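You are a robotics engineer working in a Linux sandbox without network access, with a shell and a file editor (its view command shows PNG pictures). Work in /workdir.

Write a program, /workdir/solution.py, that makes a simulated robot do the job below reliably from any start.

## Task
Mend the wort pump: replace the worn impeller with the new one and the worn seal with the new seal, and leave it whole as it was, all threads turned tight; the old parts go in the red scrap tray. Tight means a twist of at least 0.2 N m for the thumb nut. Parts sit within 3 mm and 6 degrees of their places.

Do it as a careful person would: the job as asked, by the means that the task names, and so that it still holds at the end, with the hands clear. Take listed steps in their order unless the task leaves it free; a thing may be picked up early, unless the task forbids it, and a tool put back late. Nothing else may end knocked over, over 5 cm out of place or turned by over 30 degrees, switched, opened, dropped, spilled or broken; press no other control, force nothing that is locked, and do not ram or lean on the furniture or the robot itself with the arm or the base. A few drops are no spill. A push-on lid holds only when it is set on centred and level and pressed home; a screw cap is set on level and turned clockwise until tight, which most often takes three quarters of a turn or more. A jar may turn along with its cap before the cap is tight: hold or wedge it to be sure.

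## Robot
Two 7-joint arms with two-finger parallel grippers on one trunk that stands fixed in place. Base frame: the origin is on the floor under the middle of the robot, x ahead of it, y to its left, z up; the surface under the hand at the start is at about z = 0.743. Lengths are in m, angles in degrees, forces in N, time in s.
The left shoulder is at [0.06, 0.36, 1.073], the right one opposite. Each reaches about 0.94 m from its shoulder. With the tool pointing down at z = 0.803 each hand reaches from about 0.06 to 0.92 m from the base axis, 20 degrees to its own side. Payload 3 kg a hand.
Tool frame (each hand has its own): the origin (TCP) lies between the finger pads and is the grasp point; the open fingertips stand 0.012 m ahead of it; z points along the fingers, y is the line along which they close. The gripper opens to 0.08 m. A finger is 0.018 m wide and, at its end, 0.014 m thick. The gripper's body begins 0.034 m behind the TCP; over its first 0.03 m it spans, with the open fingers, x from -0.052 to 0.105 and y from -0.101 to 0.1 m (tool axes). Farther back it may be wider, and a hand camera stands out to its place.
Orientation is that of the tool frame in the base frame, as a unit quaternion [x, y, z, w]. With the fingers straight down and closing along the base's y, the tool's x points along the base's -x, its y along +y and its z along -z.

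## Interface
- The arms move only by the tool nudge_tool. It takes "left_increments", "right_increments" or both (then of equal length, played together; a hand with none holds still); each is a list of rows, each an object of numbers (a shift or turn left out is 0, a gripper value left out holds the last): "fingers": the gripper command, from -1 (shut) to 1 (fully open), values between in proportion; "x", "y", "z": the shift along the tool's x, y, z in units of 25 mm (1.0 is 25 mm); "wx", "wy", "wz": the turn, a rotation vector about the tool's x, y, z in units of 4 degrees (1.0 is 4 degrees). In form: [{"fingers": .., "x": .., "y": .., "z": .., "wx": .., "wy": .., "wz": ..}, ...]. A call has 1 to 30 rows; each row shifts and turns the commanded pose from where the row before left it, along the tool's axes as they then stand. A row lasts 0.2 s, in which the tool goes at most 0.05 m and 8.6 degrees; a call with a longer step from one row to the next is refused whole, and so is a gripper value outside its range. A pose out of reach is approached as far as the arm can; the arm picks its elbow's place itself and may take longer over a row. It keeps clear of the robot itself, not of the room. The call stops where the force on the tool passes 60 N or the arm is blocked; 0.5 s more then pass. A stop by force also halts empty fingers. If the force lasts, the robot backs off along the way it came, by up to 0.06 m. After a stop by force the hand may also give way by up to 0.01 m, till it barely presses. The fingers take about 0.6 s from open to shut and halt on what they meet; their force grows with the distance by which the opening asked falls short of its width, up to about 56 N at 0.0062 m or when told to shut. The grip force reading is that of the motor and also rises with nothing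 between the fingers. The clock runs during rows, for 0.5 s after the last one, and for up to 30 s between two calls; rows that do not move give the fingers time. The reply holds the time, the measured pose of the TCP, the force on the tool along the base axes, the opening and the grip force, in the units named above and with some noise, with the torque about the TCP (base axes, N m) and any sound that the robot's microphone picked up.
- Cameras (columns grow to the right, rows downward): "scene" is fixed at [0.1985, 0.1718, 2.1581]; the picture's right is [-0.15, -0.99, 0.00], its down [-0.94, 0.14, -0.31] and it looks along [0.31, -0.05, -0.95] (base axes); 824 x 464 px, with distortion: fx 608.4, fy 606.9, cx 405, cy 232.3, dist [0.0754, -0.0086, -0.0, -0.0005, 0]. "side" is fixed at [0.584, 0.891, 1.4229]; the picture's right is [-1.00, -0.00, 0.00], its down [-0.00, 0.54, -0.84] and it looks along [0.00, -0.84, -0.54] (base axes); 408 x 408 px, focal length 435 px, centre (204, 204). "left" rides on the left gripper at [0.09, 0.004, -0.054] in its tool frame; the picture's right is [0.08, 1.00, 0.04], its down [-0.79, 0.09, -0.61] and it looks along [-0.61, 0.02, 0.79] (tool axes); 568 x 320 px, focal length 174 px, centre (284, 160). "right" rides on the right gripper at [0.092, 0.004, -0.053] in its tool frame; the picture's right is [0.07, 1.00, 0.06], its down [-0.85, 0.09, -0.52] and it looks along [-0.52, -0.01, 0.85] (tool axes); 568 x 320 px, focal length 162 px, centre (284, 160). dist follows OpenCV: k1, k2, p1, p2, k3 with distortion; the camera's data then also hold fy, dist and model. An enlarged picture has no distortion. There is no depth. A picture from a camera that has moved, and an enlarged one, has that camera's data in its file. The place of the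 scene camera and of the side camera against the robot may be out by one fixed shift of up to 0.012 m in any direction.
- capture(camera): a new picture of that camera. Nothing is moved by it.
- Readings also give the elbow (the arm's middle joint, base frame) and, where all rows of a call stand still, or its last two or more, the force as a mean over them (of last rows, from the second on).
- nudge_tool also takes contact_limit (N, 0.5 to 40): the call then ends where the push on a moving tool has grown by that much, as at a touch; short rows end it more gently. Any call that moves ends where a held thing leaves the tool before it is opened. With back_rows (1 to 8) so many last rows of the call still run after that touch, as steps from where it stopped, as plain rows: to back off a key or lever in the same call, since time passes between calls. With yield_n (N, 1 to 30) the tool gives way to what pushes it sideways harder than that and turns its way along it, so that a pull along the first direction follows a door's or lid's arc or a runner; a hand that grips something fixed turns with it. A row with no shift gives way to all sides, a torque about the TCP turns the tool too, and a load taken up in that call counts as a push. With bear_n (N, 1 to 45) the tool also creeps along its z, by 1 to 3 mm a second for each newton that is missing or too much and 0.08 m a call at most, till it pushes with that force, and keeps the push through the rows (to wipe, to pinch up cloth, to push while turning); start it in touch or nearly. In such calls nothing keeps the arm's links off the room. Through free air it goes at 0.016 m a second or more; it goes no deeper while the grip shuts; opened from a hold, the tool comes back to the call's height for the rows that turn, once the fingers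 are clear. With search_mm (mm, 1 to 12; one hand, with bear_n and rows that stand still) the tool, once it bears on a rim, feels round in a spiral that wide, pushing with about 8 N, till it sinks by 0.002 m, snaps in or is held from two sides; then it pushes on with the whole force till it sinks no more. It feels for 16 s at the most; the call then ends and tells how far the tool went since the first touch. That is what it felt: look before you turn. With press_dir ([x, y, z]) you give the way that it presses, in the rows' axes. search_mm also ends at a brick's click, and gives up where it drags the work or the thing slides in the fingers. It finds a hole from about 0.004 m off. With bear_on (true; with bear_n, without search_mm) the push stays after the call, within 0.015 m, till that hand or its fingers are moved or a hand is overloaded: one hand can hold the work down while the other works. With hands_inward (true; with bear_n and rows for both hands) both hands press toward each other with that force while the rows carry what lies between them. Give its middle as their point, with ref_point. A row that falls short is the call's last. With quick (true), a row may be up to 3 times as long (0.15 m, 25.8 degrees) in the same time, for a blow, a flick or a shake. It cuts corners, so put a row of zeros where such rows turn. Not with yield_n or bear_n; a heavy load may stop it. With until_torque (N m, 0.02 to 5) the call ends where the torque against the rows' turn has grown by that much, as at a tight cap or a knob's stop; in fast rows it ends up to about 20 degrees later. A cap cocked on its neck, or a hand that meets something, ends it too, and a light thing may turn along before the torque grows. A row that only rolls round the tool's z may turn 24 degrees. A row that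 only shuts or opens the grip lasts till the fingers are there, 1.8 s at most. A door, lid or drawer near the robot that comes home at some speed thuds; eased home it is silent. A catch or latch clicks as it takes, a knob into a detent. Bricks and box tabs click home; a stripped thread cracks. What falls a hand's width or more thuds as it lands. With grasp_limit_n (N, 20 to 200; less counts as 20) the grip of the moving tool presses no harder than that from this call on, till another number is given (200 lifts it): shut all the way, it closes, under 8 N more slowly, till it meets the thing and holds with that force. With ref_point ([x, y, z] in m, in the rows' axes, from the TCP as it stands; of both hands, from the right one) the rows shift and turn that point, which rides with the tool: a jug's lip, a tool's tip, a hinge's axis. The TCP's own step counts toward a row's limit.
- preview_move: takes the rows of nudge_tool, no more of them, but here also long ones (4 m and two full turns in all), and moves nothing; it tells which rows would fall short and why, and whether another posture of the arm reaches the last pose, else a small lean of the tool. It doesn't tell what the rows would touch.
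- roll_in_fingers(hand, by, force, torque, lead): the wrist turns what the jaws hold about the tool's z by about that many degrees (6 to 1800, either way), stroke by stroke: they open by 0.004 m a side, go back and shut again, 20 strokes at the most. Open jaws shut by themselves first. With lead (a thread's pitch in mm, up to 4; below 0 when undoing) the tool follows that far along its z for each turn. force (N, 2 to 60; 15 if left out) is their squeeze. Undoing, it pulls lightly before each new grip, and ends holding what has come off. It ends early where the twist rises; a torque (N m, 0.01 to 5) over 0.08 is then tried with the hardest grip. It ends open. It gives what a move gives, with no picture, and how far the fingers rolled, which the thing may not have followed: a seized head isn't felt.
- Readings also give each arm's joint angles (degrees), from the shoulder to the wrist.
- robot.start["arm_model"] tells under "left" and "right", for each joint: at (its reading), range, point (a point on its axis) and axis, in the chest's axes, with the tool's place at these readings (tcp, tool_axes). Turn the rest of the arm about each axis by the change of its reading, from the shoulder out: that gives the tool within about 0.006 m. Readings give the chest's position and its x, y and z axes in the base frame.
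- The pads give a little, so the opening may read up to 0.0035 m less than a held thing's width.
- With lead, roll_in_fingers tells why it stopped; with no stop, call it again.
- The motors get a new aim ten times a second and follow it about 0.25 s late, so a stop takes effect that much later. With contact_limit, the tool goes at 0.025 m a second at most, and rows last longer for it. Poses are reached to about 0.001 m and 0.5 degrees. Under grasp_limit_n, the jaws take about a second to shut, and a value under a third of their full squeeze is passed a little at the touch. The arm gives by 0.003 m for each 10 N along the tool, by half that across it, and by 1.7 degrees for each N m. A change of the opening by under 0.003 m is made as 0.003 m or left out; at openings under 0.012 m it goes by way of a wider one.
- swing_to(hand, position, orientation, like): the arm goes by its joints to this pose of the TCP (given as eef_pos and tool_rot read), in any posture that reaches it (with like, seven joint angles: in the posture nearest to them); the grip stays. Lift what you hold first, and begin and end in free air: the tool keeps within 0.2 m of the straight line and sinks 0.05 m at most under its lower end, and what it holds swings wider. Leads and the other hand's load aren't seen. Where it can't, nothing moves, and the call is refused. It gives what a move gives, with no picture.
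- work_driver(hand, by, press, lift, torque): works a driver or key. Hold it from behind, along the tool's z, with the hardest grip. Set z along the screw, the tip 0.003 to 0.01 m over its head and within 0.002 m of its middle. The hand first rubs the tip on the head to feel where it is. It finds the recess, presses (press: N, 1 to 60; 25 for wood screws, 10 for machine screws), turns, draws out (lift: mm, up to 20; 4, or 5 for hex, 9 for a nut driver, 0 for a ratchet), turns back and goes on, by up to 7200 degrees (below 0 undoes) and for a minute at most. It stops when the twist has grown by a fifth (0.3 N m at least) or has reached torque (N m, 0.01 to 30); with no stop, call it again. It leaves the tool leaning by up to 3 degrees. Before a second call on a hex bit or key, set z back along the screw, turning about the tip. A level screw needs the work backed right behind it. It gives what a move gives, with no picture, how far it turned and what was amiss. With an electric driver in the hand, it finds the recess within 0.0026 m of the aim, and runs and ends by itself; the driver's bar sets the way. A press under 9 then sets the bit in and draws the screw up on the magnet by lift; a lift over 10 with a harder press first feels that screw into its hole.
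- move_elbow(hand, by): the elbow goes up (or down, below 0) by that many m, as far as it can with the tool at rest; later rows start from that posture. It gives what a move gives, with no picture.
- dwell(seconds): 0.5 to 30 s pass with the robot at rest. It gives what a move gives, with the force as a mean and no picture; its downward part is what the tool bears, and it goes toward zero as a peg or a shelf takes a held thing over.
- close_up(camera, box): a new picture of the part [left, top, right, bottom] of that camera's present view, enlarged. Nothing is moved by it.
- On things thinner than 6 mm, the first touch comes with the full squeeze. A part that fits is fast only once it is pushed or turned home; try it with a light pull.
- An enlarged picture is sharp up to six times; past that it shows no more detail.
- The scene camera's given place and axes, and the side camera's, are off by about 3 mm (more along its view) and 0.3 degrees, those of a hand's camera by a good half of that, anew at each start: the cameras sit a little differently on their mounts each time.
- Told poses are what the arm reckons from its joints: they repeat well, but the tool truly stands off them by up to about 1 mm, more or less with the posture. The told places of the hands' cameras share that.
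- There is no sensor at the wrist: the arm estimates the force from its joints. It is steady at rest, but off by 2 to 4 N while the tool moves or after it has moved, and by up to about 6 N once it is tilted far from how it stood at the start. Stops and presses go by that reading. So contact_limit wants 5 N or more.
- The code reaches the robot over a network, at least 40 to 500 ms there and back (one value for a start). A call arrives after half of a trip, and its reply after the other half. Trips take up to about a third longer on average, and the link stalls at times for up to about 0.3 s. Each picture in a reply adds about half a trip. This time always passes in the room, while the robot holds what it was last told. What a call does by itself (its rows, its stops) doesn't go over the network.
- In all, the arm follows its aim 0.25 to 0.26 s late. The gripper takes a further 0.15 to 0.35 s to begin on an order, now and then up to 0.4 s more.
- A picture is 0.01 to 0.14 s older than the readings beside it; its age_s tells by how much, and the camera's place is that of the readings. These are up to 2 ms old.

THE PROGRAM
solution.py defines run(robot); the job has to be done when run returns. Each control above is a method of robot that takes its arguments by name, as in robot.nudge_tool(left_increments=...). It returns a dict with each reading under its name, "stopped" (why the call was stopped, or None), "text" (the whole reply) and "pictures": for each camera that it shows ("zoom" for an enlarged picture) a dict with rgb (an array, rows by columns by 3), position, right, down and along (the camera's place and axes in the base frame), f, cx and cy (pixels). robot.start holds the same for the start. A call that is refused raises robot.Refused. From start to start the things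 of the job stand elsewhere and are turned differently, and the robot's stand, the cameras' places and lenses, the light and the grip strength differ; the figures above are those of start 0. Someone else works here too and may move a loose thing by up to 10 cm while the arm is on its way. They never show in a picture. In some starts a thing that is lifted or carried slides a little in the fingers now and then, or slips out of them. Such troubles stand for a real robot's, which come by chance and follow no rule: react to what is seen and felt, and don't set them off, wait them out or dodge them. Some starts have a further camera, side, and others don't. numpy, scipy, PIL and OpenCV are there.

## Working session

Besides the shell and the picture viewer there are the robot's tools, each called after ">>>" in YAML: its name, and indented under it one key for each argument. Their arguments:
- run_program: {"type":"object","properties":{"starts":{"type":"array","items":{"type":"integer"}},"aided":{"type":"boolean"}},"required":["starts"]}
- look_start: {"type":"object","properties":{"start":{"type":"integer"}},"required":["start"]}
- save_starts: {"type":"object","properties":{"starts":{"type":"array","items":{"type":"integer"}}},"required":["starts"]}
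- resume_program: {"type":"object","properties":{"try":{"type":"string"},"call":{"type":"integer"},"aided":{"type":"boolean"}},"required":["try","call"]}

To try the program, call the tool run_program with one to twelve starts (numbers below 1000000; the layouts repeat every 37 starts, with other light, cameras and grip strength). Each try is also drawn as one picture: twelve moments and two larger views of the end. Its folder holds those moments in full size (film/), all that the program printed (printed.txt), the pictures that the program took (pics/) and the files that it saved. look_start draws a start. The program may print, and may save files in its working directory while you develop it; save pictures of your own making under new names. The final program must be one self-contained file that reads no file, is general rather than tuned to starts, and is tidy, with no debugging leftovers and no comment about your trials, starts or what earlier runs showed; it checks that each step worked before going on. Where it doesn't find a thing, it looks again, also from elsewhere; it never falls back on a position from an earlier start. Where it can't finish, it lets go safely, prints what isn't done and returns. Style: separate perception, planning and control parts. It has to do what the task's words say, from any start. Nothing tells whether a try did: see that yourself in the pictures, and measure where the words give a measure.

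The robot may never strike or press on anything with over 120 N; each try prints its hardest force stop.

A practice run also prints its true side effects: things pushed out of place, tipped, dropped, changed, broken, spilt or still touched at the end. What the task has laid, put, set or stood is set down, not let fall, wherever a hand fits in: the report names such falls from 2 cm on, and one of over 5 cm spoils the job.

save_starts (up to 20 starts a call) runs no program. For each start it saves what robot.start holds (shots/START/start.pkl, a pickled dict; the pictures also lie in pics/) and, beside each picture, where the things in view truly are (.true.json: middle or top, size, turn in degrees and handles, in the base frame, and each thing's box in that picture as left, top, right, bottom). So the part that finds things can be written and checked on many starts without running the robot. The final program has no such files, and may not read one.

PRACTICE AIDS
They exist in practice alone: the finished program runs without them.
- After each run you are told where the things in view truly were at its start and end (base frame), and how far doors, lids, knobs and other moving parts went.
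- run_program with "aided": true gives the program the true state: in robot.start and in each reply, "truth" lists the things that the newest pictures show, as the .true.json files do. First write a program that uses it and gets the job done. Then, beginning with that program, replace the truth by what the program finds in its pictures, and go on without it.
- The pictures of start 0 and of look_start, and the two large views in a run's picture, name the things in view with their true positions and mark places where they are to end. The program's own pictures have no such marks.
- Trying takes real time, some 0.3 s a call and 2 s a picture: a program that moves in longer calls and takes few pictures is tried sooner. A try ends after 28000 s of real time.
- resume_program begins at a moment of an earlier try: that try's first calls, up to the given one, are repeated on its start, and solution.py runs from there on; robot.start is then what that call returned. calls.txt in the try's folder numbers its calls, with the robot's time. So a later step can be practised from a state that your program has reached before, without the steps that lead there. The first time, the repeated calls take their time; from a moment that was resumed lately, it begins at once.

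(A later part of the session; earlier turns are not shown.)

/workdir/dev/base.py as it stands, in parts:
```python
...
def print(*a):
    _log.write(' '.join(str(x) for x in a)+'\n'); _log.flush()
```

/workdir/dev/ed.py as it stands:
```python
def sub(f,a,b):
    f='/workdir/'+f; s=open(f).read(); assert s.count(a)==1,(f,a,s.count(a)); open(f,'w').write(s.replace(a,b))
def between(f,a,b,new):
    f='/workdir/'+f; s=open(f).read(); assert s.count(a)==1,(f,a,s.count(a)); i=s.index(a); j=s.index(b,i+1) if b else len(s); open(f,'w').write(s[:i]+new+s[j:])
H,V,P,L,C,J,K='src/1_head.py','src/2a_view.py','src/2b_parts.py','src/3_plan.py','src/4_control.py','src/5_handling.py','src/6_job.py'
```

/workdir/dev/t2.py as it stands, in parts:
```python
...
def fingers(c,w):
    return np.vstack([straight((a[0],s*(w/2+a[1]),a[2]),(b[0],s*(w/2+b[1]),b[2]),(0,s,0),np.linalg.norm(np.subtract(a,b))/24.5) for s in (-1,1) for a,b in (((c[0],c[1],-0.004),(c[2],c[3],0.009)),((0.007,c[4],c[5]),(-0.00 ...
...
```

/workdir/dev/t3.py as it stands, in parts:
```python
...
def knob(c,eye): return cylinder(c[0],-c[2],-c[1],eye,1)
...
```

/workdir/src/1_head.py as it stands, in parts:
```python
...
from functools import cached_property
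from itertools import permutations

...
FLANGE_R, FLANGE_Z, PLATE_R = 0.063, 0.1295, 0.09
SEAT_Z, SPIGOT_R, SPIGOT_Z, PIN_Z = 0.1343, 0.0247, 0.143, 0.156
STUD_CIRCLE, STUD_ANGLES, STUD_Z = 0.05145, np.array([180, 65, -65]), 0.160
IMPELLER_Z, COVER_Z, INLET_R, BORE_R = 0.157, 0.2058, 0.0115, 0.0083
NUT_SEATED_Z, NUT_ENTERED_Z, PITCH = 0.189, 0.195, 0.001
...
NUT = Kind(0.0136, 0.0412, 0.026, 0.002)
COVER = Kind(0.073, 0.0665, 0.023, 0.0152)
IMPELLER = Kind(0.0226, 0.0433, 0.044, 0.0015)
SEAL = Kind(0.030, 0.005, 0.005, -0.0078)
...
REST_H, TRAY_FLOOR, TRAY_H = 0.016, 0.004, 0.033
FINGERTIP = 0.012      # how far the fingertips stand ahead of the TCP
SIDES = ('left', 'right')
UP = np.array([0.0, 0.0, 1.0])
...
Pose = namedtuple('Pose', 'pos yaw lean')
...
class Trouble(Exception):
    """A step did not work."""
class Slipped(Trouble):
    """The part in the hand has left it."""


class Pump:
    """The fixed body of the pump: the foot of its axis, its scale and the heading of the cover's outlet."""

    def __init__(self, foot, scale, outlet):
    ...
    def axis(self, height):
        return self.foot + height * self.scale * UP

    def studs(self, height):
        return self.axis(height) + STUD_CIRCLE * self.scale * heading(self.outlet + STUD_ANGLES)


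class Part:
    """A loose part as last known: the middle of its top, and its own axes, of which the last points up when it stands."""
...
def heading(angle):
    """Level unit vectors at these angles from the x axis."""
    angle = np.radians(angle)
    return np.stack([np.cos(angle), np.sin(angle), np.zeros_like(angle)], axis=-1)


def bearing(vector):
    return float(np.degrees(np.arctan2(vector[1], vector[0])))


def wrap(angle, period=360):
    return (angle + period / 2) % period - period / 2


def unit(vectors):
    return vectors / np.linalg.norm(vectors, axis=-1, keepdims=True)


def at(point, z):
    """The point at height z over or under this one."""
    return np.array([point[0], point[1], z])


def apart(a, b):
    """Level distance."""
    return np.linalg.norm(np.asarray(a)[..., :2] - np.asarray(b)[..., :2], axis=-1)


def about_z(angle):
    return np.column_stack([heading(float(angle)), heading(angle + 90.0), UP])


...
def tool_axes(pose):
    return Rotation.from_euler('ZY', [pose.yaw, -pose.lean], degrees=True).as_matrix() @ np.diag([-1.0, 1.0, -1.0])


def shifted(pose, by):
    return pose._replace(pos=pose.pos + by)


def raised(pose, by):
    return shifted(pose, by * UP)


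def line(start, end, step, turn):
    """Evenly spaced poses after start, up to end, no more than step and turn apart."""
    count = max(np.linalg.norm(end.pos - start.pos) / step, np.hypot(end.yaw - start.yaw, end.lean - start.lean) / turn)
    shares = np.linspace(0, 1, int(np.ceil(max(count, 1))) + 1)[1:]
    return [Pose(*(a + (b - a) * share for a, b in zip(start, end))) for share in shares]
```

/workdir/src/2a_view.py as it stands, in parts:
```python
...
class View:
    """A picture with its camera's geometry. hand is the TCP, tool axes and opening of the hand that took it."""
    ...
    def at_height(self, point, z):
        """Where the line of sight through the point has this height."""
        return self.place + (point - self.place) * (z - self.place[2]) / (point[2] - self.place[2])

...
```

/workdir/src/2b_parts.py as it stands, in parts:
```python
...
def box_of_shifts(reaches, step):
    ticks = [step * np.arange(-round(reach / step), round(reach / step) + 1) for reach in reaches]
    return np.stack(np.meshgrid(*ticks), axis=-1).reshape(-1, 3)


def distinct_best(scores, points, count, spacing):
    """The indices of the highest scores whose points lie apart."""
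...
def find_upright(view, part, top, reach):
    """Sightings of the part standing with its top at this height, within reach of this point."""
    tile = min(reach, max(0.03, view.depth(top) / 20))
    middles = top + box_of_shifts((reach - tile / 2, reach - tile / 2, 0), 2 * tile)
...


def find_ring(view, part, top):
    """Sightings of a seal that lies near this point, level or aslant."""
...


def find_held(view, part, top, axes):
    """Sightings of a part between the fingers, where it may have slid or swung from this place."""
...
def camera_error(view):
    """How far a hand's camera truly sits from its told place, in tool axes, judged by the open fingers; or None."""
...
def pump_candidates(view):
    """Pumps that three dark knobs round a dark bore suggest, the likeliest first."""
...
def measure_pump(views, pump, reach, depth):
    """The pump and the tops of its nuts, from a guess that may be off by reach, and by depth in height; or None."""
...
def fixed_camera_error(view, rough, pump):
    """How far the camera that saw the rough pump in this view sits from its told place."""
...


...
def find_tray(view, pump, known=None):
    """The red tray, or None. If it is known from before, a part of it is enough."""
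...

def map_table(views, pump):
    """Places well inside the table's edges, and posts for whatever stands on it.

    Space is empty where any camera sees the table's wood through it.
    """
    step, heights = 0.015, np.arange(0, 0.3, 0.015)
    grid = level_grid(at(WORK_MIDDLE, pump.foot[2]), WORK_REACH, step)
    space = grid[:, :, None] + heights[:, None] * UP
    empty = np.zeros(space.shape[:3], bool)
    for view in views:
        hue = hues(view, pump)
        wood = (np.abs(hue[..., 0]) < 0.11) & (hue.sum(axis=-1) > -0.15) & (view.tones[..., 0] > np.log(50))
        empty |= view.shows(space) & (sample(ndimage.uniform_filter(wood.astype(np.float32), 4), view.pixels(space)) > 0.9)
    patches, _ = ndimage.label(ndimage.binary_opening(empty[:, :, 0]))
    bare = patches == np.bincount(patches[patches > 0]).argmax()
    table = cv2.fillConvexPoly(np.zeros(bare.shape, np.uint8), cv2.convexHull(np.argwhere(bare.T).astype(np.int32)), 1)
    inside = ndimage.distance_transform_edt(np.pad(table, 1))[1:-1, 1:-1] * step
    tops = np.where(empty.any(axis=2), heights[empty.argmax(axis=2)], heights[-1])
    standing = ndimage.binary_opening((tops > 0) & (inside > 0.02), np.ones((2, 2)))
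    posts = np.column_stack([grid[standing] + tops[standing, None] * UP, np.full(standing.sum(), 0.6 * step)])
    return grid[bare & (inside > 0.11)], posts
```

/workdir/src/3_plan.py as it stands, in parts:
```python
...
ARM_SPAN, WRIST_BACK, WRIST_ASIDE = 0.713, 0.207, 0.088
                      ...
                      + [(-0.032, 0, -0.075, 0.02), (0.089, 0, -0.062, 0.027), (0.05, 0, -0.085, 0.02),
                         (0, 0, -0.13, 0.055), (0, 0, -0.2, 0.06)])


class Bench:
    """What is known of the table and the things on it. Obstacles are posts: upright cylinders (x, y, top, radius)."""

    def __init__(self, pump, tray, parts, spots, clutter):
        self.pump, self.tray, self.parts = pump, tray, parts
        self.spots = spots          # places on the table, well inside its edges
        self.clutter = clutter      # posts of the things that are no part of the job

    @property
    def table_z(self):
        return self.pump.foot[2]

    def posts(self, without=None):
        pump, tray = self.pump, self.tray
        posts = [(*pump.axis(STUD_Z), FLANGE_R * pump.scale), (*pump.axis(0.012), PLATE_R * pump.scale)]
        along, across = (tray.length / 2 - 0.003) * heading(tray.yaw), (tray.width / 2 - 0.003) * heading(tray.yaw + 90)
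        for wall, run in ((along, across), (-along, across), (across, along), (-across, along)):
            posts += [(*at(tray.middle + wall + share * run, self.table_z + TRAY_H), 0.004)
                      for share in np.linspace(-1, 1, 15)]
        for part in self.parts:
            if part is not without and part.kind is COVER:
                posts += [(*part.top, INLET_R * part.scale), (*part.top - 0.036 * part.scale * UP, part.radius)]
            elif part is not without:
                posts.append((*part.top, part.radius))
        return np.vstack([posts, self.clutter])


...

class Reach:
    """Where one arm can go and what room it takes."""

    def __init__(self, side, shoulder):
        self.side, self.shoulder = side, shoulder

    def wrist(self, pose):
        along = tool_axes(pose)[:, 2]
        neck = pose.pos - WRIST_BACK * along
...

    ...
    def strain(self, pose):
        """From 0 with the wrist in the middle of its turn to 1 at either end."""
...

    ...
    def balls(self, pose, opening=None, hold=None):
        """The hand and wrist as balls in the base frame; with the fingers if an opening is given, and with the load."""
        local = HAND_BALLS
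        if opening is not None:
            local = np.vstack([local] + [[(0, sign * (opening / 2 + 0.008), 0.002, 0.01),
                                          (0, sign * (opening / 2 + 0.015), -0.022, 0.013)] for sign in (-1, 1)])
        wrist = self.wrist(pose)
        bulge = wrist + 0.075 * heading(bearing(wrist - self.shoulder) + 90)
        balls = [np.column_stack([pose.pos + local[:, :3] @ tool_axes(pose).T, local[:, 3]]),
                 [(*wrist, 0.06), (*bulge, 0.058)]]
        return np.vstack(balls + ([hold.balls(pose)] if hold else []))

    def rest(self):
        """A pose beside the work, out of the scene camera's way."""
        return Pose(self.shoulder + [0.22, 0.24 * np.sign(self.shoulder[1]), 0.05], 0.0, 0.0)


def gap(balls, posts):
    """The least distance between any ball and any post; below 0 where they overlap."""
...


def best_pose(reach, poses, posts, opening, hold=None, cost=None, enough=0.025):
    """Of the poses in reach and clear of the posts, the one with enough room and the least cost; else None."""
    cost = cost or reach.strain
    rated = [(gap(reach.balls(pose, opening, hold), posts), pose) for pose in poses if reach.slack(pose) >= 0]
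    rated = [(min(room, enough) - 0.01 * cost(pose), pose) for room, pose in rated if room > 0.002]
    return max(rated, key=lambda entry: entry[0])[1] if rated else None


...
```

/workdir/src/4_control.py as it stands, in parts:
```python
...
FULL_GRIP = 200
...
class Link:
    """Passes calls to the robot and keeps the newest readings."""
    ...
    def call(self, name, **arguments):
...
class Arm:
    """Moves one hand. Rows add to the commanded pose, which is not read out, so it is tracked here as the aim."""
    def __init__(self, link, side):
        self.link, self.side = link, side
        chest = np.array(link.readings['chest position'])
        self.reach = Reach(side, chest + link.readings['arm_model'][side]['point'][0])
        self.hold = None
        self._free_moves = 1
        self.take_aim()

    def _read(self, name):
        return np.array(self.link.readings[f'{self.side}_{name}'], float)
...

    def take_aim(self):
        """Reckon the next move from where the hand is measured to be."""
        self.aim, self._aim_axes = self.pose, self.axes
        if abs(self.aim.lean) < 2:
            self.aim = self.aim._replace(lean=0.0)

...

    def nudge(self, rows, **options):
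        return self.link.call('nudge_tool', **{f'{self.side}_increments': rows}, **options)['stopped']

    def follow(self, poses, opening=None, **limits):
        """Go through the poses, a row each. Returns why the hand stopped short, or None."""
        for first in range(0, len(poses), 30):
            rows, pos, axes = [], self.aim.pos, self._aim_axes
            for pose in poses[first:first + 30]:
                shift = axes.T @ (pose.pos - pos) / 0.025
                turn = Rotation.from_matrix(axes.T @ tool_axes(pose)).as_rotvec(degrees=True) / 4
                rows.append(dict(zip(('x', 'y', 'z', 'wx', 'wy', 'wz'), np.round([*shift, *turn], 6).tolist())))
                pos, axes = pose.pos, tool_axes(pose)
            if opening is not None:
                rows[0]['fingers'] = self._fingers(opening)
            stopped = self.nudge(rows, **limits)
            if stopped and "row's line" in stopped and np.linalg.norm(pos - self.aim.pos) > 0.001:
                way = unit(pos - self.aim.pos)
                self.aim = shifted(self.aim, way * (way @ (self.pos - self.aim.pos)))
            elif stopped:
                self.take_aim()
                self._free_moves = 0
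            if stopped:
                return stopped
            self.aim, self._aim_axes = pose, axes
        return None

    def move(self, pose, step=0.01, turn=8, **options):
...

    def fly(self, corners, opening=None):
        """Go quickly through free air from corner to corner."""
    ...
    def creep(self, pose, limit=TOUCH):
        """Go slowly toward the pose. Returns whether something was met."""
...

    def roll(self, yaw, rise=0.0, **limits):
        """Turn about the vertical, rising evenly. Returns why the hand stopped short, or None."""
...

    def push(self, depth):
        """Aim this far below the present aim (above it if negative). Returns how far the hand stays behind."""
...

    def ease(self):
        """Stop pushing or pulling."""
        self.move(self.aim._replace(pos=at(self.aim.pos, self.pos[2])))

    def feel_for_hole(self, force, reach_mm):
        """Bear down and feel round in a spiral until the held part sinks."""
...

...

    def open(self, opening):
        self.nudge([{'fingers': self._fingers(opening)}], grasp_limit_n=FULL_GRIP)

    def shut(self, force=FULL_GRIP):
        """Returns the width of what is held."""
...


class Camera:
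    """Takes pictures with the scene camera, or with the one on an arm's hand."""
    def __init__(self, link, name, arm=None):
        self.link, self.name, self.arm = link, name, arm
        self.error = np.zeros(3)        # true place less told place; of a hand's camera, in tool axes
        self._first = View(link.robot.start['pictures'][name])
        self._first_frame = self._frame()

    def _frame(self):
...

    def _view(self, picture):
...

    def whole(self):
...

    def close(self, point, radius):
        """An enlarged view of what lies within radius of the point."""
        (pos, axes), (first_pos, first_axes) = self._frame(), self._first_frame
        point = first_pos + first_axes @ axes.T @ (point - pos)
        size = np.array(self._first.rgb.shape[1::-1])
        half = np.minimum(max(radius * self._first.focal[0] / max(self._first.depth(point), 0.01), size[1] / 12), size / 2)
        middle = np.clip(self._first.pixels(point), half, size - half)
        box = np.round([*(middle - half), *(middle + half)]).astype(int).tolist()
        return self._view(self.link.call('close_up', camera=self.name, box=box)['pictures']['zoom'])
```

```bash
cd /workdir && python3 - <<'E'
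exec(open('dev/ed.py').read())
between(L,"    def posts(self, without=None):","class Reach:",'''    def posts(self, *without):
        pump, tray = self.pump, self.tray
        posts = [(*pump.axis(FLANGE_Z), FLANGE_R * pump.scale), (*pump.axis(0.012), PLATE_R * pump.scale)]
        posts += [(*top, 0.003) for top in (pump.axis(PIN_Z), *pump.studs(STUD_Z))]
        along, across = (tray.length / 2 - 0.003) * heading(tray.yaw), (tray.width / 2 - 0.003) * heading(tray.yaw + 90)
        for wall, run in ((along, across), (-along, across), (across, along), (-across, along)):
            posts += [(*at(tray.middle + wall + share * run, self.table_z + TRAY_H), 0.004)
                      for share in np.linspace(-1, 1, 15)]
        for part in self.parts:
            if part not in without and part.kind is COVER:
                posts += [(*part.top, INLET_R * part.scale), (*part.top - 0.036 * part.scale * UP, part.radius)]
            elif part not in without:
                posts.append((*part.top, part.radius))
        return np.vstack([posts, self.clutter])


class Hold:
    """How a part sits in a hand: its top and axes in the tool frame, and the hand's lean that sets it upright."""

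    def __init__(self, part, pos, tool):
        self.part, self.top, self.axes = part, (part.top - pos) @ tool, tool.T @ part.axes
        lean = np.degrees(np.arctan2(-self.axes[0, 2], -self.axes[2, 2]))
        self.lean = lean if abs(lean) > 1.5 else 0.0
        upright = tool_axes(Pose(pos, 0.0, self.lean)) @ self.axes
        self.turn = bearing(upright[:, 0])      # the part's yaw less the hand's
        self.depth = part.height * upright[2, 2] + part.radius * np.hypot(*upright[:2, 2])      # top to lowest point

    def pose_for(self, top, yaw):
        """The hand pose with this yaw that holds the part upright with its top there."""
        pose = Pose(top, yaw, self.lean)
        return shifted(pose, -tool_axes(pose) @ self.top)

    def placed(self, pos, tool):
        """The part's top and axes with the hand there."""
        return pos + tool @ self.top, tool @ self.axes

    def balls(self, pose):
        """Balls round the part's lower rim."""
        top, axes = self.placed(pose.pos, tool_axes(pose))
        rim = (self.part.radius - 0.005) * heading(np.arange(0, 360, 30)) - (self.part.height - 0.005) * UP
        return np.column_stack([top + rim @ axes.T, np.full(len(rim), 0.005)])


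''')
between(L,"        wrist = self.wrist(pose)\n        bulge","    def rest(self)",'''        wrist = self.wrist(pose)
        bulge = wrist + 0.075 * heading(bearing(wrist - self.shoulder) + 90)
        bend = np.sqrt(max(ARM_SPAN ** 2 - np.linalg.norm(wrist - self.shoulder) ** 2, 0))
        elbow = (wrist + self.shoulder) / 2 + 0.35 * bend * UP
        balls = [np.column_stack([pose.pos + local[:, :3] @ tool_axes(pose).T, local[:, 3]]),
                 [(*point, 0.06) for point in (bulge, *np.linspace(wrist, elbow, 5))]]
        return np.vstack(balls + ([hold.balls(pose)] if hold else []))

''')
sub(L,'"""The hand and wrist as balls','"""The hand and forearm as balls')
between(L,"def best_pose(",None,'''def best_pose(reach, poses, posts, opening, hold=None, cost=None, least=0.002):
    """Of the poses in reach and at least so clear of the posts, the one with fair room and least cost; else None."""
    cost = cost or reach.strain
    rated = [(gap(reach.balls(pose, opening, hold), posts), cost(pose), pose) for pose in poses if reach.slack(pose) >= 0]
    rated = [(min(room, 0.02) - 0.01 * price, pose) for room, price, pose in rated if room > least and price < np.inf]
    return max(rated, key=lambda entry: entry[0])[1] if rated else None


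def plan_path(reach, start, goal, bench, hold=None):
    """The corners of a way up, across and down, no higher than is needed to clear everything."""
    posts = bench.posts(hold and hold.part)
    hang = max(FINGERTIP, hold.depth + hold.top[2] if hold else 0)
    lowest = bench.table_z + 0.09 + hang if apart(start.pos, goal.pos) > 0.03 else max(start.pos[2], goal.pos[2])
    for z in np.arange(lowest, max(lowest, bench.table_z + 0.27 + hang) + 0.01, 0.01):
        over = [reach.nearest(raised(pose, max(z - pose.pos[2], 0))) for pose in (start, goal)]
        if all(gap(reach.balls(pose, 0.06, hold), posts) > 0.02 for pose in line(*over, 0.02, 12)[:-1]):
            break
    return over + [goal]


def opening_for(part):
    return 0.02 if part.kind is SEAL else part.grip_width + 0.018


def wall_grip(seal, yaw, quarter, lean):
    """The pose with the seal's wall between the fingertips, on the side a quarter turn from the hand's yaw."""
    out = unit(np.cross(seal.axes[:, 2], heading(yaw + quarter - 90)))
    return Pose(seal.top + (seal.radius - seal.grip_width / 2) * out - seal.grip_depth * UP, yaw, lean)


def grip_poses(reach, part, lean):
    """The ways to take an upright part: a seal by its wall, an impeller by two vane tips, the others by the top."""
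    point = part.top - part.grip_depth * UP
    if part.kind is SEAL:
        return [wall_grip(part, yaw, quarter, lean) for yaw in reach.yaws(point, 15) for quarter in (-90, 90)]
    period, phase = (60, part.yaw + 90) if part.kind is IMPELLER else (15, part.yaw)
    return [Pose(point, yaw, lean) for yaw in reach.yaws(point, period, phase)]


def plan_grip(reaches, part, bench, lean=0, cost=None):
    """Which arm takes a part, and how: with this lean if it can be, and by the first arm if that can."""
    posts = bench.posts(part)
    for least, more, reach in product((0.007, 0.002), (0, 12, 22, 32, 42), reaches):
        poses = [pose for tried in {lean + more, lean - more} for pose in grip_poses(reach, part, tried)]
        pose = best_pose(reach, poses, posts, opening_for(part), cost=cost, least=least)
        if pose:
            return reach, pose
    raise Trouble(f'no hand can get at the {part.name}')


def plan_perched_grip(reach, seal, bench):
    """How to take a seal that hangs aslant on the spigot: where its wall is above that, beside the pin; else None."""
    floor = bench.pump.axis(SPIGOT_Z)[2] + FINGERTIP + 0.0012
    poses = [wall_grip(seal, yaw, quarter, 0.0) for yaw in reach.yaws(seal.top, 4) for quarter in (-90, 90)]
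    poses = [raised(pose, max(floor - pose.pos[2], -0.003)) for pose in poses if pose.pos[2] > floor + 0.001]
    return best_pose(reach, poses, bench.posts(seal), opening_for(seal), cost=lambda pose: 0.1 * reach.strain(pose),
                     least=-0.002)


def plan_spots(reaches, part, bench):
    """Roomy places on the table, near the pump, where all these arms can easily take the part; the best first."""
    posts = bench.posts(part)
    room = (apart(bench.spots[:, None], posts) - posts[:, 3] - 0.04 * (posts[:, 2] > bench.table_z + 0.08)).min(axis=1)
    distance = np.array([apart(bench.spots, reach.shoulder) for reach in reaches])
    slack = np.minimum(ARM_SPAN + WRIST_ASIDE - 0.01 - distance, distance - 0.28).min(axis=0)
    merit = np.minimum(room - part.radius, 0.075) + 0.5 * np.minimum(slack, 0.1) - 0.15 * apart(bench.spots, bench.pump.foot)
    fit = (room > part.radius + 0.015) & (slack > 0.04)
    return [at(spot, bench.table_z) for spot in bench.spots[fit][distinct_best(merit[fit], bench.spots[fit], 6, 0.04)]]


def plan_set_down(reach, hold, yaw, places, bench):
    """The hand pose that stands the held part on one of these places, with little turning from this yaw; else None."""
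    poses = [hold.pose_for(place + hold.depth * UP, turned) for place in places for turned in reach.yaws(place, 15, yaw)]
    return best_pose(reach, poses, bench.posts(hold.part), opening_for(hold.part), hold,
                     cost=lambda pose: abs(pose.yaw - yaw) / 360 + 0.3 * reach.strain(pose), least=0.005)


def tray_places(tray):
    """Places in either half of the tray."""
    return [tray.middle + along * tray.length * heading(tray.yaw) + across * heading(tray.yaw + 90)
            for along in (-0.22, 0.22) for across in (0, -0.009, 0.009)]


def in_tray(part, tray):
    inside = np.abs((part.middle - tray.middle) @ about_z(tray.yaw))[:2] + part.radius
    return bool(np.all(inside < [tray.length / 2, tray.width / 2]))


def plan_strokes(reaches, top, posts, leans=(0, 4, -4, 7, -7, 10, -10, 13, -13, 16, -16)):
    """The arm, its lean, and the lowest and highest yaw for turning a nut whose top is here."""
    options = []
    for lean, reach in product(leans, reaches):
        yaws = reach.yaws(top, 5)
        runs, count = ndimage.label([reach.slack(Pose(top + 0.02 * UP, yaw, lean)) >= 0
                                     and gap(reach.balls(Pose(top, yaw, lean)), posts) > 0.005 for yaw in yaws])
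        spans = [yaws[runs == run + 1] for run in range(count)]
        options += [(np.ptp(span) - 5 * abs(lean), Strokes(reach, lean, span[0], span[-1])) for span in spans if len(span) > 9]
        if any(merit > 170 for merit, _ in options):
            break
    if not options:
        raise Trouble('a nut is out of reach')
    return max(options, key=lambda option: option[0])[1]


''')
sub(L,"class Bench:","Strokes = namedtuple('Strokes', 'reach lean low high')\n\n\nclass Bench:")
sub(L,"(0, 0, -0.2, 0.06)])\n\n\nStrokes","(0, 0, -0.2, 0.06)])\n\nStrokes")
sub(H,"from itertools import permutations","from itertools import permutations, product")
between(C,"    def nudge(self, rows","    def follow(",'''    def nudge(self, rows, **options):
        stopped = self.link.call('nudge_tool', **{f'{self.side}_increments': rows}, **options)['stopped']
        if self.hold:
            part = self.hold.part
            part.top, part.axes = self.hold.placed(self.pos, self.axes)
            if 'left the tool' in (stopped or '') or self.width < 0.4 * part.grip_width:
                self.hold = None
                self.take_aim()
                raise Slipped(part)
        return stopped

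''')
sub(H,'''    """The part in the hand has left it."""
''','''    """The part in the hand has left it."""

    def __init__(self, part):
        super().__init__(f'the {part.name} slipped out of the fingers')
        self.part = part
''')
sub(C,'''        self._free_moves = 1
        self.take_aim()''','''        self.take_aim()''')
sub(C,'''        self.aim, self._aim_axes = self.pose, self.axes
''','''        self.aim, self._aim_axes, self._free_moves = self.pose, self.axes, 0
''')
sub(C,'''                self.take_aim()
                self._free_moves = 0
''','''                self.take_aim()
''')
sub(C,'''        self.take_aim()
        self._free_moves = 0
''','''        self.take_aim()
''')
sub(C,'''    def ease(self):''','''    def press(self, z, most):
        """Push down until the hand stalls at about height z. Returns whether it does before it lags by most."""
        while self.pos[2] - self.aim.pos[2] < most:
            before = self.pos[2]
            self.push(np.clip(min(before - z, most - before + self.aim.pos[2]), 0.003, 0.009))
            if before - self.pos[2] < 0.0007 and self.pos[2] < z + 0.002 and self.pos[2] - self.aim.pos[2] > 0.005:
                return self.pos[2] > z - 0.004
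        return False

    def ease(self):''')
sub(C,'''    def open(self, opening):
''','''    def open(self, opening):
        self.hold = None
''')
sub(C,'''        self._first = View(link.robot.start['pictures'][name])
        self._first_frame = self._frame()''','''        self.first, self._first_frame = self._view(link.robot.start['pictures'][name]), self._frame()''')
s=open('src/4_control.py').read().replace('self._first.','self.first.'); open('src/4_control.py','w').write(s)
between(P,"    tops = np.where(empty.any(axis=2)",None,'''    tops = np.where(empty.any(axis=2), heights[empty.argmax(axis=2)], heights[-1])
    tops = np.minimum(tops, 0.07 + 3 * step * ndimage.distance_transform_edt(tops > 0))
    standing = ndimage.binary_opening((tops > 0) & (inside > 0.02), np.ones((2, 2)))
    hidden = np.zeros(bare.shape, bool)
    for *top, radius in known:
        shade = np.linspace(top, views[0].at_height(np.array(top), pump.foot[2]), 5)
        hidden |= apart(grid[:, :, None], shade).min(axis=2) < radius + 0.025
    standing &= ~hidden
    posts = np.column_stack([grid[standing] + tops[standing, None] * UP, np.full(standing.sum(), 0.6 * step)])
    return grid[bare & (inside > 0.11)], posts


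''')
sub(P,'''def map_table(views, pump):
    """Places well inside the table's edges, and posts for whatever stands on it.''','''def map_table(views, pump, known):
    """Places well inside the table's edges, and posts (x, y, top, radius) for whatever stands on it besides the known.''')
E
cat > src/5_handling.py <<'E'
# ======================================================================================================
# The job
# ======================================================================================================

SEEN = 0.5          # the share of a part's outline that must be found in a picture
HOVER = 0.06        # how far above a grip the hand looks at the part
TRIES = 5


class Handler:
    """Finds, takes, carries and sets down parts with either hand. One hand works at a time; the other rests."""

    def __init__(self, robot):
        link = Link(robot)
        self.arms = {side: Arm(link, side) for side in SIDES}
        self.cameras = {side: Camera(link, side, arm) for side, arm in self.arms.items()}
        self.scene = Camera(link, 'scene')
        self.bench = None

    def reaches(self, first):
        return [first.reach] + [arm.reach for arm in self.arms.values() if arm is not first]

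    def nearest_arm(self, points):
        return min(self.arms.values(), key=lambda arm: apart(points, arm.reach.shoulder).max())

    def rest(self, but=None):
        for arm in self.arms.values():
            if arm is not but and apart(arm.pos, arm.reach.rest().pos) > 0.03:
                arm.fly(plan_path(arm.reach, arm.aim, arm.reach.rest(), self.bench))

    def go(self, arm, goal, opening=None):
        self.rest(but=arm)
        arm.fly(plan_path(arm.reach, arm.aim, arm.reach.nearest(goal), self.bench, arm.hold), opening)

    # ---- Looking

    def calibrate(self):
        """Draw both hands back and see by their fingers how their cameras sit."""
        for side, arm in self.arms.items():
            camera, rest = self.cameras[side], arm.reach.rest()
            for yaw in (0, 40, -40):
                arm.fly([rest._replace(yaw=yaw)], 0.08)
                error = camera_error(camera.close(arm.pos, 0.036))
                if error is not None:
                    camera.error = camera.error + error
                    break

    def survey(self):
        """Find the pump, the tray and the room on the table. Returns the tops of the nuts."""
        for guess in pump_candidates(self.scene.whole()):
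            view = self.scene.close(guess.axis(0.17), 0.1)
            found = measure_pump([view], guess, 0.008, 0)
            if found:
                break
        else:
            raise Trouble('the pump was not seen')
        rough = found[0]
        self.map_bench(rough)
        self.bench.parts = [Part('cover', COVER, rough.scale, rough.axis(COVER_Z + 0.02))]
        arm, views = self.nearest_arm(rough.studs(0)), []
        for yaw in sorted(arm.reach.yaws(rough.foot, 120, rough.outlet + 60), reverse=arm.side == 'left'):
            self.go(arm, Pose(rough.axis(COVER_Z) + 0.07 * UP, yaw, 0.0), 0.08)
            views.append(self.cameras[arm.side].close(rough.axis(NUT_SEATED_Z), 0.065))
        found = measure_pump(views, rough, 0.028, 0.028)
        if not found:
            raise Trouble('the pump could not be measured')
        pump, knobs = found
        table_z = self.touch_table(arm, pump.foot[2])
        pump = Pump(at(pump.foot, table_z), (pump.axis(COVER_Z)[2] - table_z) / COVER_Z, pump.outlet)
        self.scene.error = self.scene.error + fixed_camera_error(view, rough, pump)
        self.map_bench(pump)
        return knobs

    def map_bench(self, pump):
        self.rest()
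        views = [self.scene.whole()] + [camera.first for camera in self.cameras.values()]
        tray = next(filter(None, (find_tray(view, pump) for view in views)), None)
        if not tray:
            raise Trouble('the scrap tray was not seen')
        floor = box_of_shifts((tray.length / 2 - 0.01, tray.width / 2 - 0.01, 0), 0.02) @ about_z(tray.yaw).T
        known = [(*point, 0.005) for point in tray.middle + floor + TRAY_H * UP]
        self.bench = Bench(pump, tray, [], *map_table(views, pump, known + [(*pump.axis(COVER_Z), PLATE_R * pump.scale)]))

    def touch_table(self, arm, z):
        """The table's height, felt with the fingertips near the height at which it was seen."""
        for spot in plan_spots([arm.reach], Part('fingers', NUT, 1), self.bench):
            pose = Pose(at(spot, z + FINGERTIP), bearing(spot - arm.reach.shoulder), 0.0)
            self.go(arm, raised(pose, HOVER), 0.02)
            arm.creep(raised(pose, -0.012))
            if arm.push(0.004) > 0.002 and abs(arm.pos[2] - pose.pos[2]) < 0.008:
                return arm.pos[2] - FINGERTIP
        raise Trouble('the table was not felt where it was seen')

    def accept(self, part, sightings):
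        """Take the best sighting that is not another part of the same kind as the part's place; False if none."""
        others = [other.top for other in self.bench.parts if other is not part and other.kind is part.kind]
        for top, axes, support in sightings:
            if support > SEEN and all(np.linalg.norm(top - other) > part.radius for other in others):
                part.top, part.axes = top, axes
                return True
        return False

    def sight(self, arm, part):
        """Look at a part from the hand that hovers over it. Returns whether it is there."""
        view = self.cameras[arm.side].close(part.middle, part.radius + 0.03)
        if part.kind is SEAL:
            return self.accept(part, find_ring(view, part, part.top))
        return self.accept(part, find_upright(view, part, part.top, 0.025))

    def search(self, part):
        """Look all over the table for a part, beginning where it was last known."""
        bench, reach = self.bench, 0.13
        near = bench.pump.foot if part.top is None else part.top
        self.rest()
        middles = near + box_of_shifts((0.55, 0.8, 0), 2 * reach)
        for middle in sorted(middles, key=lambda point: apart(point, near)):
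            if np.abs(bench.spots - middle)[:, :2].max(axis=1).min() < reach + 0.08:
                view = self.scene.close(at(middle, bench.table_z), reach + 0.05)
                if self.accept(part, find_upright(view, part, at(middle, bench.table_z + part.height), reach + 0.01)):
                    return
        raise Trouble(f'the {part.name} was not found')

    def gauge(self, arm):
        """See whether the held part has slid in the fingers."""
        part = arm.hold.part
        view = self.cameras[arm.side].close(part.middle, part.radius + 0.02)
        top, axes, support = find_held(view, part, part.top, part.axes)[0]
        if support > SEEN and max(np.linalg.norm(top - part.top), part.height * np.abs(axes - part.axes).max()) > 0.0015:
            part.top, part.axes = top, axes
            arm.hold = Hold(part, arm.pos, arm.axes)

    def check_tray(self, arm):
        """Look at the tray from the hand that hovers over it. Returns whether it is still in its place."""
        bench = self.bench
        tray = find_tray(self.cameras[arm.side].whole(), bench.pump, bench.tray)
        if tray and apart(tray.middle, bench.tray.middle) < 0.015:
            return True
        arm.fly(plan_path(arm.reach, arm.aim, arm.reach.rest(), bench, arm.hold))
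        tray = find_tray(self.scene.whole(), bench.pump, bench.tray)
        if not tray:
            raise Trouble('the scrap tray was not seen')
        shift = tray.middle - bench.tray.middle
        for part in bench.parts:
            part.top = part.top + shift * in_tray(part, bench.tray)
        bench.tray = tray
        return False

    # ---- Moving parts

    def grasp(self, arm, part, grip, force=FULL_GRIP):
        """Go down to the grip and shut. Returns whether the part is held; if not, the hand is open above it again."""
        above = arm.aim
        arm.move(raised(grip, 0.035))
        arm.creep(grip)
        if arm.pos[2] < grip.pos[2] + 0.003 and -0.003 < arm.shut(force) - part.grip_width < 0.004:
            if part.kind is not SEAL:
                part.top = arm.centred(part.top)
            arm.hold = Hold(part, arm.pos, arm.axes)
            return True
        arm.open(opening_for(part))
        arm.move(above)
        return False

    def seize(self, part, first, lean=0, cost=None):
        """Grip a part where it stands, with this arm if that can. Returns the arm that holds it."""
        for _ in range(TRIES):
            reach, grip = plan_grip(self.reaches(first), part, self.bench, lean, cost)
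            arm, planned = self.arms[reach.side], part.top
            self.go(arm, raised(grip, HOVER), opening_for(part))
            if not self.sight(arm, part):
                self.search(part)
            elif apart(planned, part.top) < 0.012:
                grip = min(grip_poses(reach, part, grip.lean),
                           key=lambda pose: abs(pose.yaw - grip.yaw) / 1000 + apart(pose.pos, grip.pos))
                if self.grasp(arm, part, grip):
                    return arm
        raise Trouble(f'the {part.name} could not be gripped')

    def bring(self, part, arm, lean=0, cost=None):
        """Get a part into this hand with about this lean, if need be by way of a place that is handier."""
        for _ in range(TRIES):
            taker = self.seize(part, arm, lean, cost)
            if taker is arm and abs(arm.hold.lean - lean) < 8:
                return
            self.park(taker, [taker.reach, arm.reach])
        raise Trouble(f'the {part.name} could not be got into the {arm.side} hand')

    def let_go(self, arm, opening=None):
        """Stop pressing, open and rise."""
        opening = opening or opening_for(arm.hold.part)
        arm.ease()
        arm.open(opening)
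        arm.move(arm.reach.nearest(raised(arm.aim, HOVER)))

    def set_down(self, arm, pose):
        """Stand the held part where this pose was to put it, and see that it is there."""
        part = arm.hold.part
        foot = arm.hold.placed(pose.pos, tool_axes(pose))[0] - arm.hold.depth * UP
        self.gauge(arm)
        pose = arm.hold.pose_for(foot + arm.hold.depth * UP, pose.yaw)
        arm.move(raised(pose, 0.02))
        arm.creep(raised(pose, -0.015))
        if arm.pos[2] > pose.pos[2] + 0.015:
            raise Trouble(f'something is in the way of the {part.name}')
        self.let_go(arm)
        part.top, part.axes = at(part.foot, foot[2] + part.height), about_z(part.yaw)
        if not self.sight(arm, part):
            self.search(part)

    def park(self, arm, reaches):
        """Stand the held part on the table where these arms can take it."""
        for spot in plan_spots(reaches, arm.hold.part, self.bench):
            pose = plan_set_down(arm.reach, arm.hold, arm.aim.yaw, [spot], self.bench)
            if pose:
                self.go(arm, raised(pose, HOVER))
                return self.set_down(arm, pose)
        raise Trouble(f'no room to put the {arm.hold.part.name} down')

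    def scrap(self, part):
        """Put a part into the tray, from the hand that holds it or from the table."""
        for _ in range(TRIES):
            nearest = self.nearest_arm(self.bench.tray.middle)
            arm = next((arm for arm in self.arms.values() if arm.hold), None)
            if not arm and in_tray(part, self.bench.tray):
                return
            arm = arm or self.seize(part, nearest)
            for look in (True, False):
                pose = plan_set_down(arm.reach, arm.hold, arm.aim.yaw, tray_places(self.bench.tray), self.bench)
                if not pose:
                    self.park(arm, [arm.reach, nearest.reach])
                    break
                self.go(arm, raised(pose, HOVER))
                if not look or self.check_tray(arm):
                    self.set_down(arm, pose)
                    break
        raise Trouble(f'the {part.name} did not get into the tray')


E
cat > src/6_job.py <<'E'
TIGHT = 0.55        # the twist reading at which a nut counts as tight, in N m; the wrist's own friction is part of it
NUT_GRIP = 30       # the squeeze for running a nut down: the pads slip before the thread is strained, in N


class Repair:
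    """The steps of the job."""

    def __init__(self, robot):
        self.hands = Handler(robot)
        self.parts, self.seats = {}, {}     # by name; a seat is the top and yaw that a part has in the pump

    bench = property(lambda self: self.hands.bench)
    pump = property(lambda self: self.bench.pump)
    fitter = property(lambda self: self.hands.nearest_arm(self.pump.studs(0)))

    def steps(self):
        nuts = [f'nut {number}' for number in (1, 2, 3)]
        return ([('survey the table', self.survey)]
                + [(f'take {nut} off', self.remove_nut, nut) for nut in nuts]
                + [('take the cover off', self.remove_cover),
                   ('scrap the worn impeller', self.scrap_impeller), ('scrap the worn seal', self.scrap_seal),
                   ('fit the new impeller', self.fit_impeller), ('fit the new seal', self.fit_seal),
                   ('put the cover on', self.fit_cover)]
                + [(f'put {nut} on', self.fit_nut, nut) for nut in nuts]
                + [('tighten the nuts', self.tighten, nuts), ('draw the hands back', self.hands.rest)])

    def survey(self):
        self.hands.calibrate()
        knobs = self.hands.survey()
        pump = self.pump
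        fitted = [(f'nut {index + 1}', NUT, top) for index, top in enumerate(knobs)]
        fitted += [('cover', COVER, pump.axis(COVER_Z)), ('worn impeller', IMPELLER, pump.axis(IMPELLER_Z)),
                   ('worn seal', SEAL, pump.axis(SEAT_Z + SEAL.height))]
        self.bench.parts = [Part(name, kind, pump.scale, top, pump.outlet, True) for name, kind, top in fitted]
        for part in (Part('new impeller', IMPELLER, pump.scale), Part('new seal', SEAL, pump.scale)):
            self.hands.search(part)
            self.bench.parts.append(part)
        self.parts = {part.name: part for part in self.bench.parts}
        seal = self.parts['new seal']
        seal.top = self.hands.scene.first.at_height(seal.top, seal.top[2] + REST_H)
        self.bench.clutter = np.vstack([self.bench.clutter[apart(self.bench.clutter, seal.top) > 0.075],
                                        (*at(seal.top, self.bench.table_z), 0.055)])
        self.bench.clutter = self.bench.clutter[apart(self.bench.clutter, self.parts['new impeller'].top) > 0.06]

    # ---- Nuts

    def reach_for_nut(self, nut, undoing):
        """Plan the strokes and bring the open fingers round the knob, ready for the first."""
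        strokes = plan_strokes(self.hands.reaches(self.fitter), nut.top, self.bench.posts(nut))
        arm = self.hands.arms[strokes.reach.side]
        grip = Pose(nut.top - nut.grip_depth * UP, strokes.low if undoing else strokes.high, strokes.lean)
        self.hands.go(arm, raised(grip, 0.035), nut.grip_width + 0.008)
        arm.move(raised(grip, 0.02))
        if arm.creep(raised(grip, 0.004)):
            raise Trouble(f'the fingers did not get round {nut.name}')
        return arm, strokes

    @staticmethod
    def grip_nut(arm, nut, yaw, force):
        """Turn the open fingers back to this yaw and shut them on the knob."""
        if arm.aim.yaw != yaw:
            arm.roll(yaw)
        arm.move(arm.aim._replace(pos=nut.top - nut.grip_depth * UP))
        if abs(arm.shut(force) - nut.grip_width) > 0.003:
            raise Trouble(f'{nut.name} is not between the fingers')
        nut.top = arm.centred(nut.top)

    @staticmethod
    def release_nut(arm, nut):
        nut.top = arm.centred(nut.top)
        arm.open(nut.grip_width + 0.008)
        arm.move(arm.aim._replace(pos=nut.top + 0.003 * UP))

    def remove_nut(self, name):
        nut, entered = self.parts[name], self.pump.axis(NUT_ENTERED_Z)[2]
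        if not nut.fitted:
            return
        arm, (_, _, low, high) = self.reach_for_nut(nut, True)
        for _ in range(int(12 * 360 / (high - low))):
            self.grip_nut(arm, nut, low, FULL_GRIP)
            rise = np.clip(entered - nut.top[2], 0, PITCH * (high - low) / 360)
            arm.roll(high, rise)
            nut.top = nut.top + rise * UP
            if arm.push(-0.004) < 0.0015:
                break
            self.release_nut(arm, nut)
        else:
            raise Trouble(f'{name} does not come off')
        self.seats[name] = at(nut.top, entered), 0.0
        nut.top, nut.fitted = arm.pos + nut.grip_depth * UP, False
        arm.hold = Hold(nut, arm.pos, arm.axes)
        arm.move(raised(arm.aim, 0.012), step=0.004)
        self.hands.park(arm, [arm.reach])

    def fit_nut(self, name):
        nut, (seat, _) = self.parts[name], self.seats[name]
        if not nut.fitted:
            reach, lean, _, high = plan_strokes(self.hands.reaches(self.fitter), seat, self.bench.posts(nut))
            arm = self.hands.arms[reach.side]
            self.hands.bring(nut, arm, lean)
            self.hands.go(arm, raised(arm.hold.pose_for(seat, high), 0.06))
            self.hands.gauge(arm)
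            _, _, low, high = plan_strokes([reach], seat, self.bench.posts(nut), [arm.hold.lean])
            self.enter(arm, arm.hold.pose_for(seat, high), 0.003, 10)
            arm.follow([raised(arm.hold.pose_for(nut.top, yaw), -0.002 - PITCH * (high - yaw) / 360)
                        for yaw in np.arange(high, low, -8)], until_torque=0.45)
            if arm.push(-0.007) < 0.0015:
                raise Trouble(f'{name} did not catch its thread')
            nut.top, nut.axes, nut.fitted = seat - PITCH * (high - arm.aim.yaw) / 360 * UP, np.eye(3), True
            self.release_nut(arm, nut)
        self.wind_down(nut, self.pump.axis(NUT_SEATED_Z)[2] + 0.002)

    def wind_down(self, nut, z):
        """Turn a nut clockwise until by count its top is at height z, or it is tight. Returns whether it is tight."""
        arm, (_, _, low, high) = self.reach_for_nut(nut, False)
        counted, lowest, tight = nut.top[2], self.pump.axis(NUT_SEATED_Z)[2], False
        while counted > z and not tight:
            self.grip_nut(arm, nut, high, NUT_GRIP)
            if arm.roll(low, -PITCH * (high - low) / 360, until_torque=0.4) or counted < lowest + PITCH:
                tight = self.is_tight(arm)
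            counted -= PITCH * (high - arm.aim.yaw) / 360
            nut.top = at(nut.top, max(counted, lowest))
            self.release_nut(arm, nut)
        return tight

    @staticmethod
    def is_tight(arm):
        """Try the gripped nut degree by degree with the hardest grip."""
        arm.shut()
        for _ in range(6):
            arm.move(arm.aim._replace(yaw=arm.aim.yaw - 1))
            if arm.twist > TIGHT:
                return True
        return False

    def tighten(self, names):
        """Turn each nut tight, then try them all again, as the cover may have settled."""
        loose = nuts = [self.parts[name] for name in names]
        for _ in range(TRIES):
            for nut in loose:
                if not self.wind_down(nut, self.pump.axis(NUT_SEATED_Z)[2] - 0.008):
                    raise Trouble(f'{nut.name} does not get tight')
            loose = []
            for nut in nuts:
                arm, strokes = self.reach_for_nut(nut, False)
                self.grip_nut(arm, nut, strokes.high, FULL_GRIP)
                loose += [] if self.is_tight(arm) else [nut]
                self.release_nut(arm, nut)
            if not loose:
                return
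        raise Trouble('the nuts keep coming loose')

    # ---- Cover and impeller

    def enter(self, arm, home, depth, force):
        """Lower the held part toward its home pose, feeling for the way in, until it is less than depth above it."""
        self.hands.go(arm, raised(home, depth + 0.02))
        arm.creep(raised(home, -0.004))
        if arm.pos[2] > home.pos[2] + depth:
            arm.push(0.003)
        if arm.pos[2] > home.pos[2] + depth:
            arm.feel_for_hole(force, 5)
        if not home.pos[2] - 0.003 < arm.pos[2] < home.pos[2] + depth:
            raise Trouble(f'the {arm.hold.part.name} does not find its way in')

    def over_seat(self, part, period):
        """Carry the held part over its seat and see how it sits in the hand. Returns the hand's pose for home."""
        arm, (top, yaw) = self.fitter, self.seats[part.name]
        poses = [arm.hold.pose_for(top, turned) for turned in arm.reach.yaws(top, period, yaw - arm.hold.turn)]
        home = best_pose(arm.reach, poses, self.bench.posts(part), opening_for(part))
        if not home:
            raise Trouble(f'the {part.name} sits badly in the hand')
        self.hands.go(arm, raised(home, 0.07))
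        self.hands.gauge(arm)
        return arm.hold.pose_for(top, home.yaw + wrap(yaw - arm.hold.turn - home.yaw, period))

    def cover_grip_cost(self, pose):
        """The camera should face the cover's three lugs, and the wrist must have that turn over the pump too."""
        turn = wrap(pose.yaw - self.parts['cover'].yaw)
        over = [Pose(self.pump.foot, yaw, 0.0) for yaw in self.fitter.reach.yaws(self.pump.foot, 360, self.pump.outlet + turn)]
        return abs(turn) / 60 if over and self.fitter.reach.strain(over[0]) < 0.93 else np.inf

    def draw_off(self, part, height, cost=None):
        """Grip a part of the pump, note its seat and pull it straight up."""
        arm = self.hands.seize(part, self.fitter, cost=cost)
        seat = part.top, part.yaw
        if arm.move(raised(arm.aim, height), step=0.004) or arm.aim.pos[2] - arm.pos[2] > 0.003:
            raise Trouble(f'the {part.name} does not come off')
        part.fitted = False
        return arm, seat

    def remove_cover(self):
        if self.parts['cover'].fitted:
            arm, self.seats['cover'] = self.draw_off(self.parts['cover'], 0.035, self.cover_grip_cost)
            self.hands.park(arm, [arm.reach])

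    def fit_cover(self):
        arm, cover = self.fitter, self.parts['cover']
        self.hands.bring(cover, arm, cost=self.cover_grip_cost)
        home = self.over_seat(cover, 360)
        self.enter(arm, home, 0.005, 20)
        if not arm.press(home.pos[2], 0.02):
            raise Trouble('the cover does not go home')
        self.hands.let_go(arm)
        cover.fitted = True

    def scrap_impeller(self):
        worn = self.parts['worn impeller']
        if worn.fitted:
            _, self.seats['new impeller'] = self.draw_off(worn, 0.08)
        self.hands.scrap(worn)

    def fit_impeller(self):
        arm, impeller = self.fitter, self.parts['new impeller']
        self.hands.bring(impeller, arm)
        home = self.over_seat(impeller, 60)
        self.enter(arm, home, impeller.height - 0.002, 30)
        if not arm.press(home.pos[2], 0.027):
            raise Trouble('the new impeller does not go home')
        self.hands.let_go(arm)
        impeller.fitted = True

    # ---- Seals

    def over_spigot(self, across, height):
        """The fitter's pose with its fingertips at this height of the pump, either side of the axis in this direction."""
        reach, point = self.fitter.reach, self.pump.axis(height) + FINGERTIP * UP
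        return min((Pose(point, yaw, 0.0) for yaw in reach.yaws(point, 180, across + 90)), key=reach.strain)

    def unseat_seal(self, seal):
        """Lift the seal by its rim and shove it sideways, so that it hangs on the spigot and its wall can be gripped."""
        arm, across = self.fitter, self.pump.outlet + 22
        grip, way = self.over_spigot(across, SEAT_Z), heading(across)
        self.hands.go(arm, raised(grip, 0.04), 2 * seal.radius + 0.009)
        arm.creep(grip)
        arm.shut(30)
        arm.move(raised(arm.aim, 0.0105 * seal.scale), step=0.005)
        arm.move(shifted(arm.aim, 0.006 * way), step=0.005)
        arm.open(2 * seal.radius + 0.004)
        arm.move(shifted(arm.aim, 0.015 * way), step=0.003)
        arm.move(shifted(arm.aim, -0.002 * way))
        arm.move(raised(arm.aim, HOVER))

    def scrap_seal(self):
        arm, seal = self.fitter, self.parts['worn seal']
        for _ in range(2 * TRIES):
            if not seal.fitted:
                return self.hands.scrap(seal)
            grip = plan_perched_grip(arm.reach, seal, self.bench)
            if grip:
                self.hands.go(arm, raised(grip, HOVER), opening_for(seal))
                seal.fitted = not self.hands.grasp(arm, seal, grip)
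            else:
                self.unseat_seal(seal)
            if arm.hold:
                arm.move(raised(arm.aim, 0.045))
            elif not self.hands.sight(arm, seal):
                raise Trouble('the worn seal was not seen')
        raise Trouble('the worn seal does not come off')

    def fit_seal(self):
        arm, seal, impeller = self.fitter, self.parts['new seal'], self.parts['new impeller']
        self.hands.bring(seal, arm)
        top = impeller.top + (FINGERTIP + 0.0008 + seal.grip_depth) * UP
        poses = [arm.hold.pose_for(top, yaw) for yaw in arm.reach.yaws(top, 10)]
        pose = best_pose(arm.reach, poses, self.pump_studs(), 0.012)
        self.hands.go(arm, raised(pose, 0.025))
        self.hands.gauge(arm)
        pose = arm.hold.pose_for(top, pose.yaw)
        arm.move(raised(pose, 0.012))
        arm.creep(pose._replace(pos=at(pose.pos, impeller.top[2] + FINGERTIP + 0.0008)))
        self.hands.let_go(arm, 0.012)
        seal.top = self.pump.axis(SPIGOT_Z)
        if not self.hands.sight(arm, seal):
            raise Trouble('the new seal was not seen on the pump')
        for across in (90, 30, 150):
            home = self.over_spigot(self.pump.outlet + across, SEAT_Z + SEAL.height)
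            self.hands.go(arm, raised(home, 0.03), 2 * seal.radius - 0.007)
            arm.creep(home)
            if not arm.press(home.pos[2], 0.026):
                raise Trouble('the new seal does not go home')
        seal.top, seal.axes, seal.fitted = self.pump.axis(SEAT_Z + SEAL.height), np.eye(3), True

    def pump_studs(self):
        return np.column_stack([self.pump.studs(STUD_Z), np.full(3, 0.003)])


def run(robot):
    repair = Repair(robot)
    steps = repair.steps()
    while steps:
        _, step, *arguments = steps[0]
        try:
            step(*arguments)
        except Trouble as trouble:
            print(f'Gave up, as {trouble}. Not done:', ', '.join(step[0] for step in steps))
            return
        steps.pop(0)
    print('The pump is mended.')
E
python3 - <<'E'
exec(open('/workdir/dev/ed.py').read())
sub(C,'''    def take_aim(self):''','''    def centred(self, point):
        """The point moved to midway between the fingers, where the middle of a gripped thing must be."""
        closing = heading(self.pose.yaw + 90)
        return point + closing * (closing @ (self.pos - point))

    def take_aim(self):''')
E
python3 -c "
exec(open('/workdir/dev/off.py').read()); print('ok')"
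```

```text
ok
```

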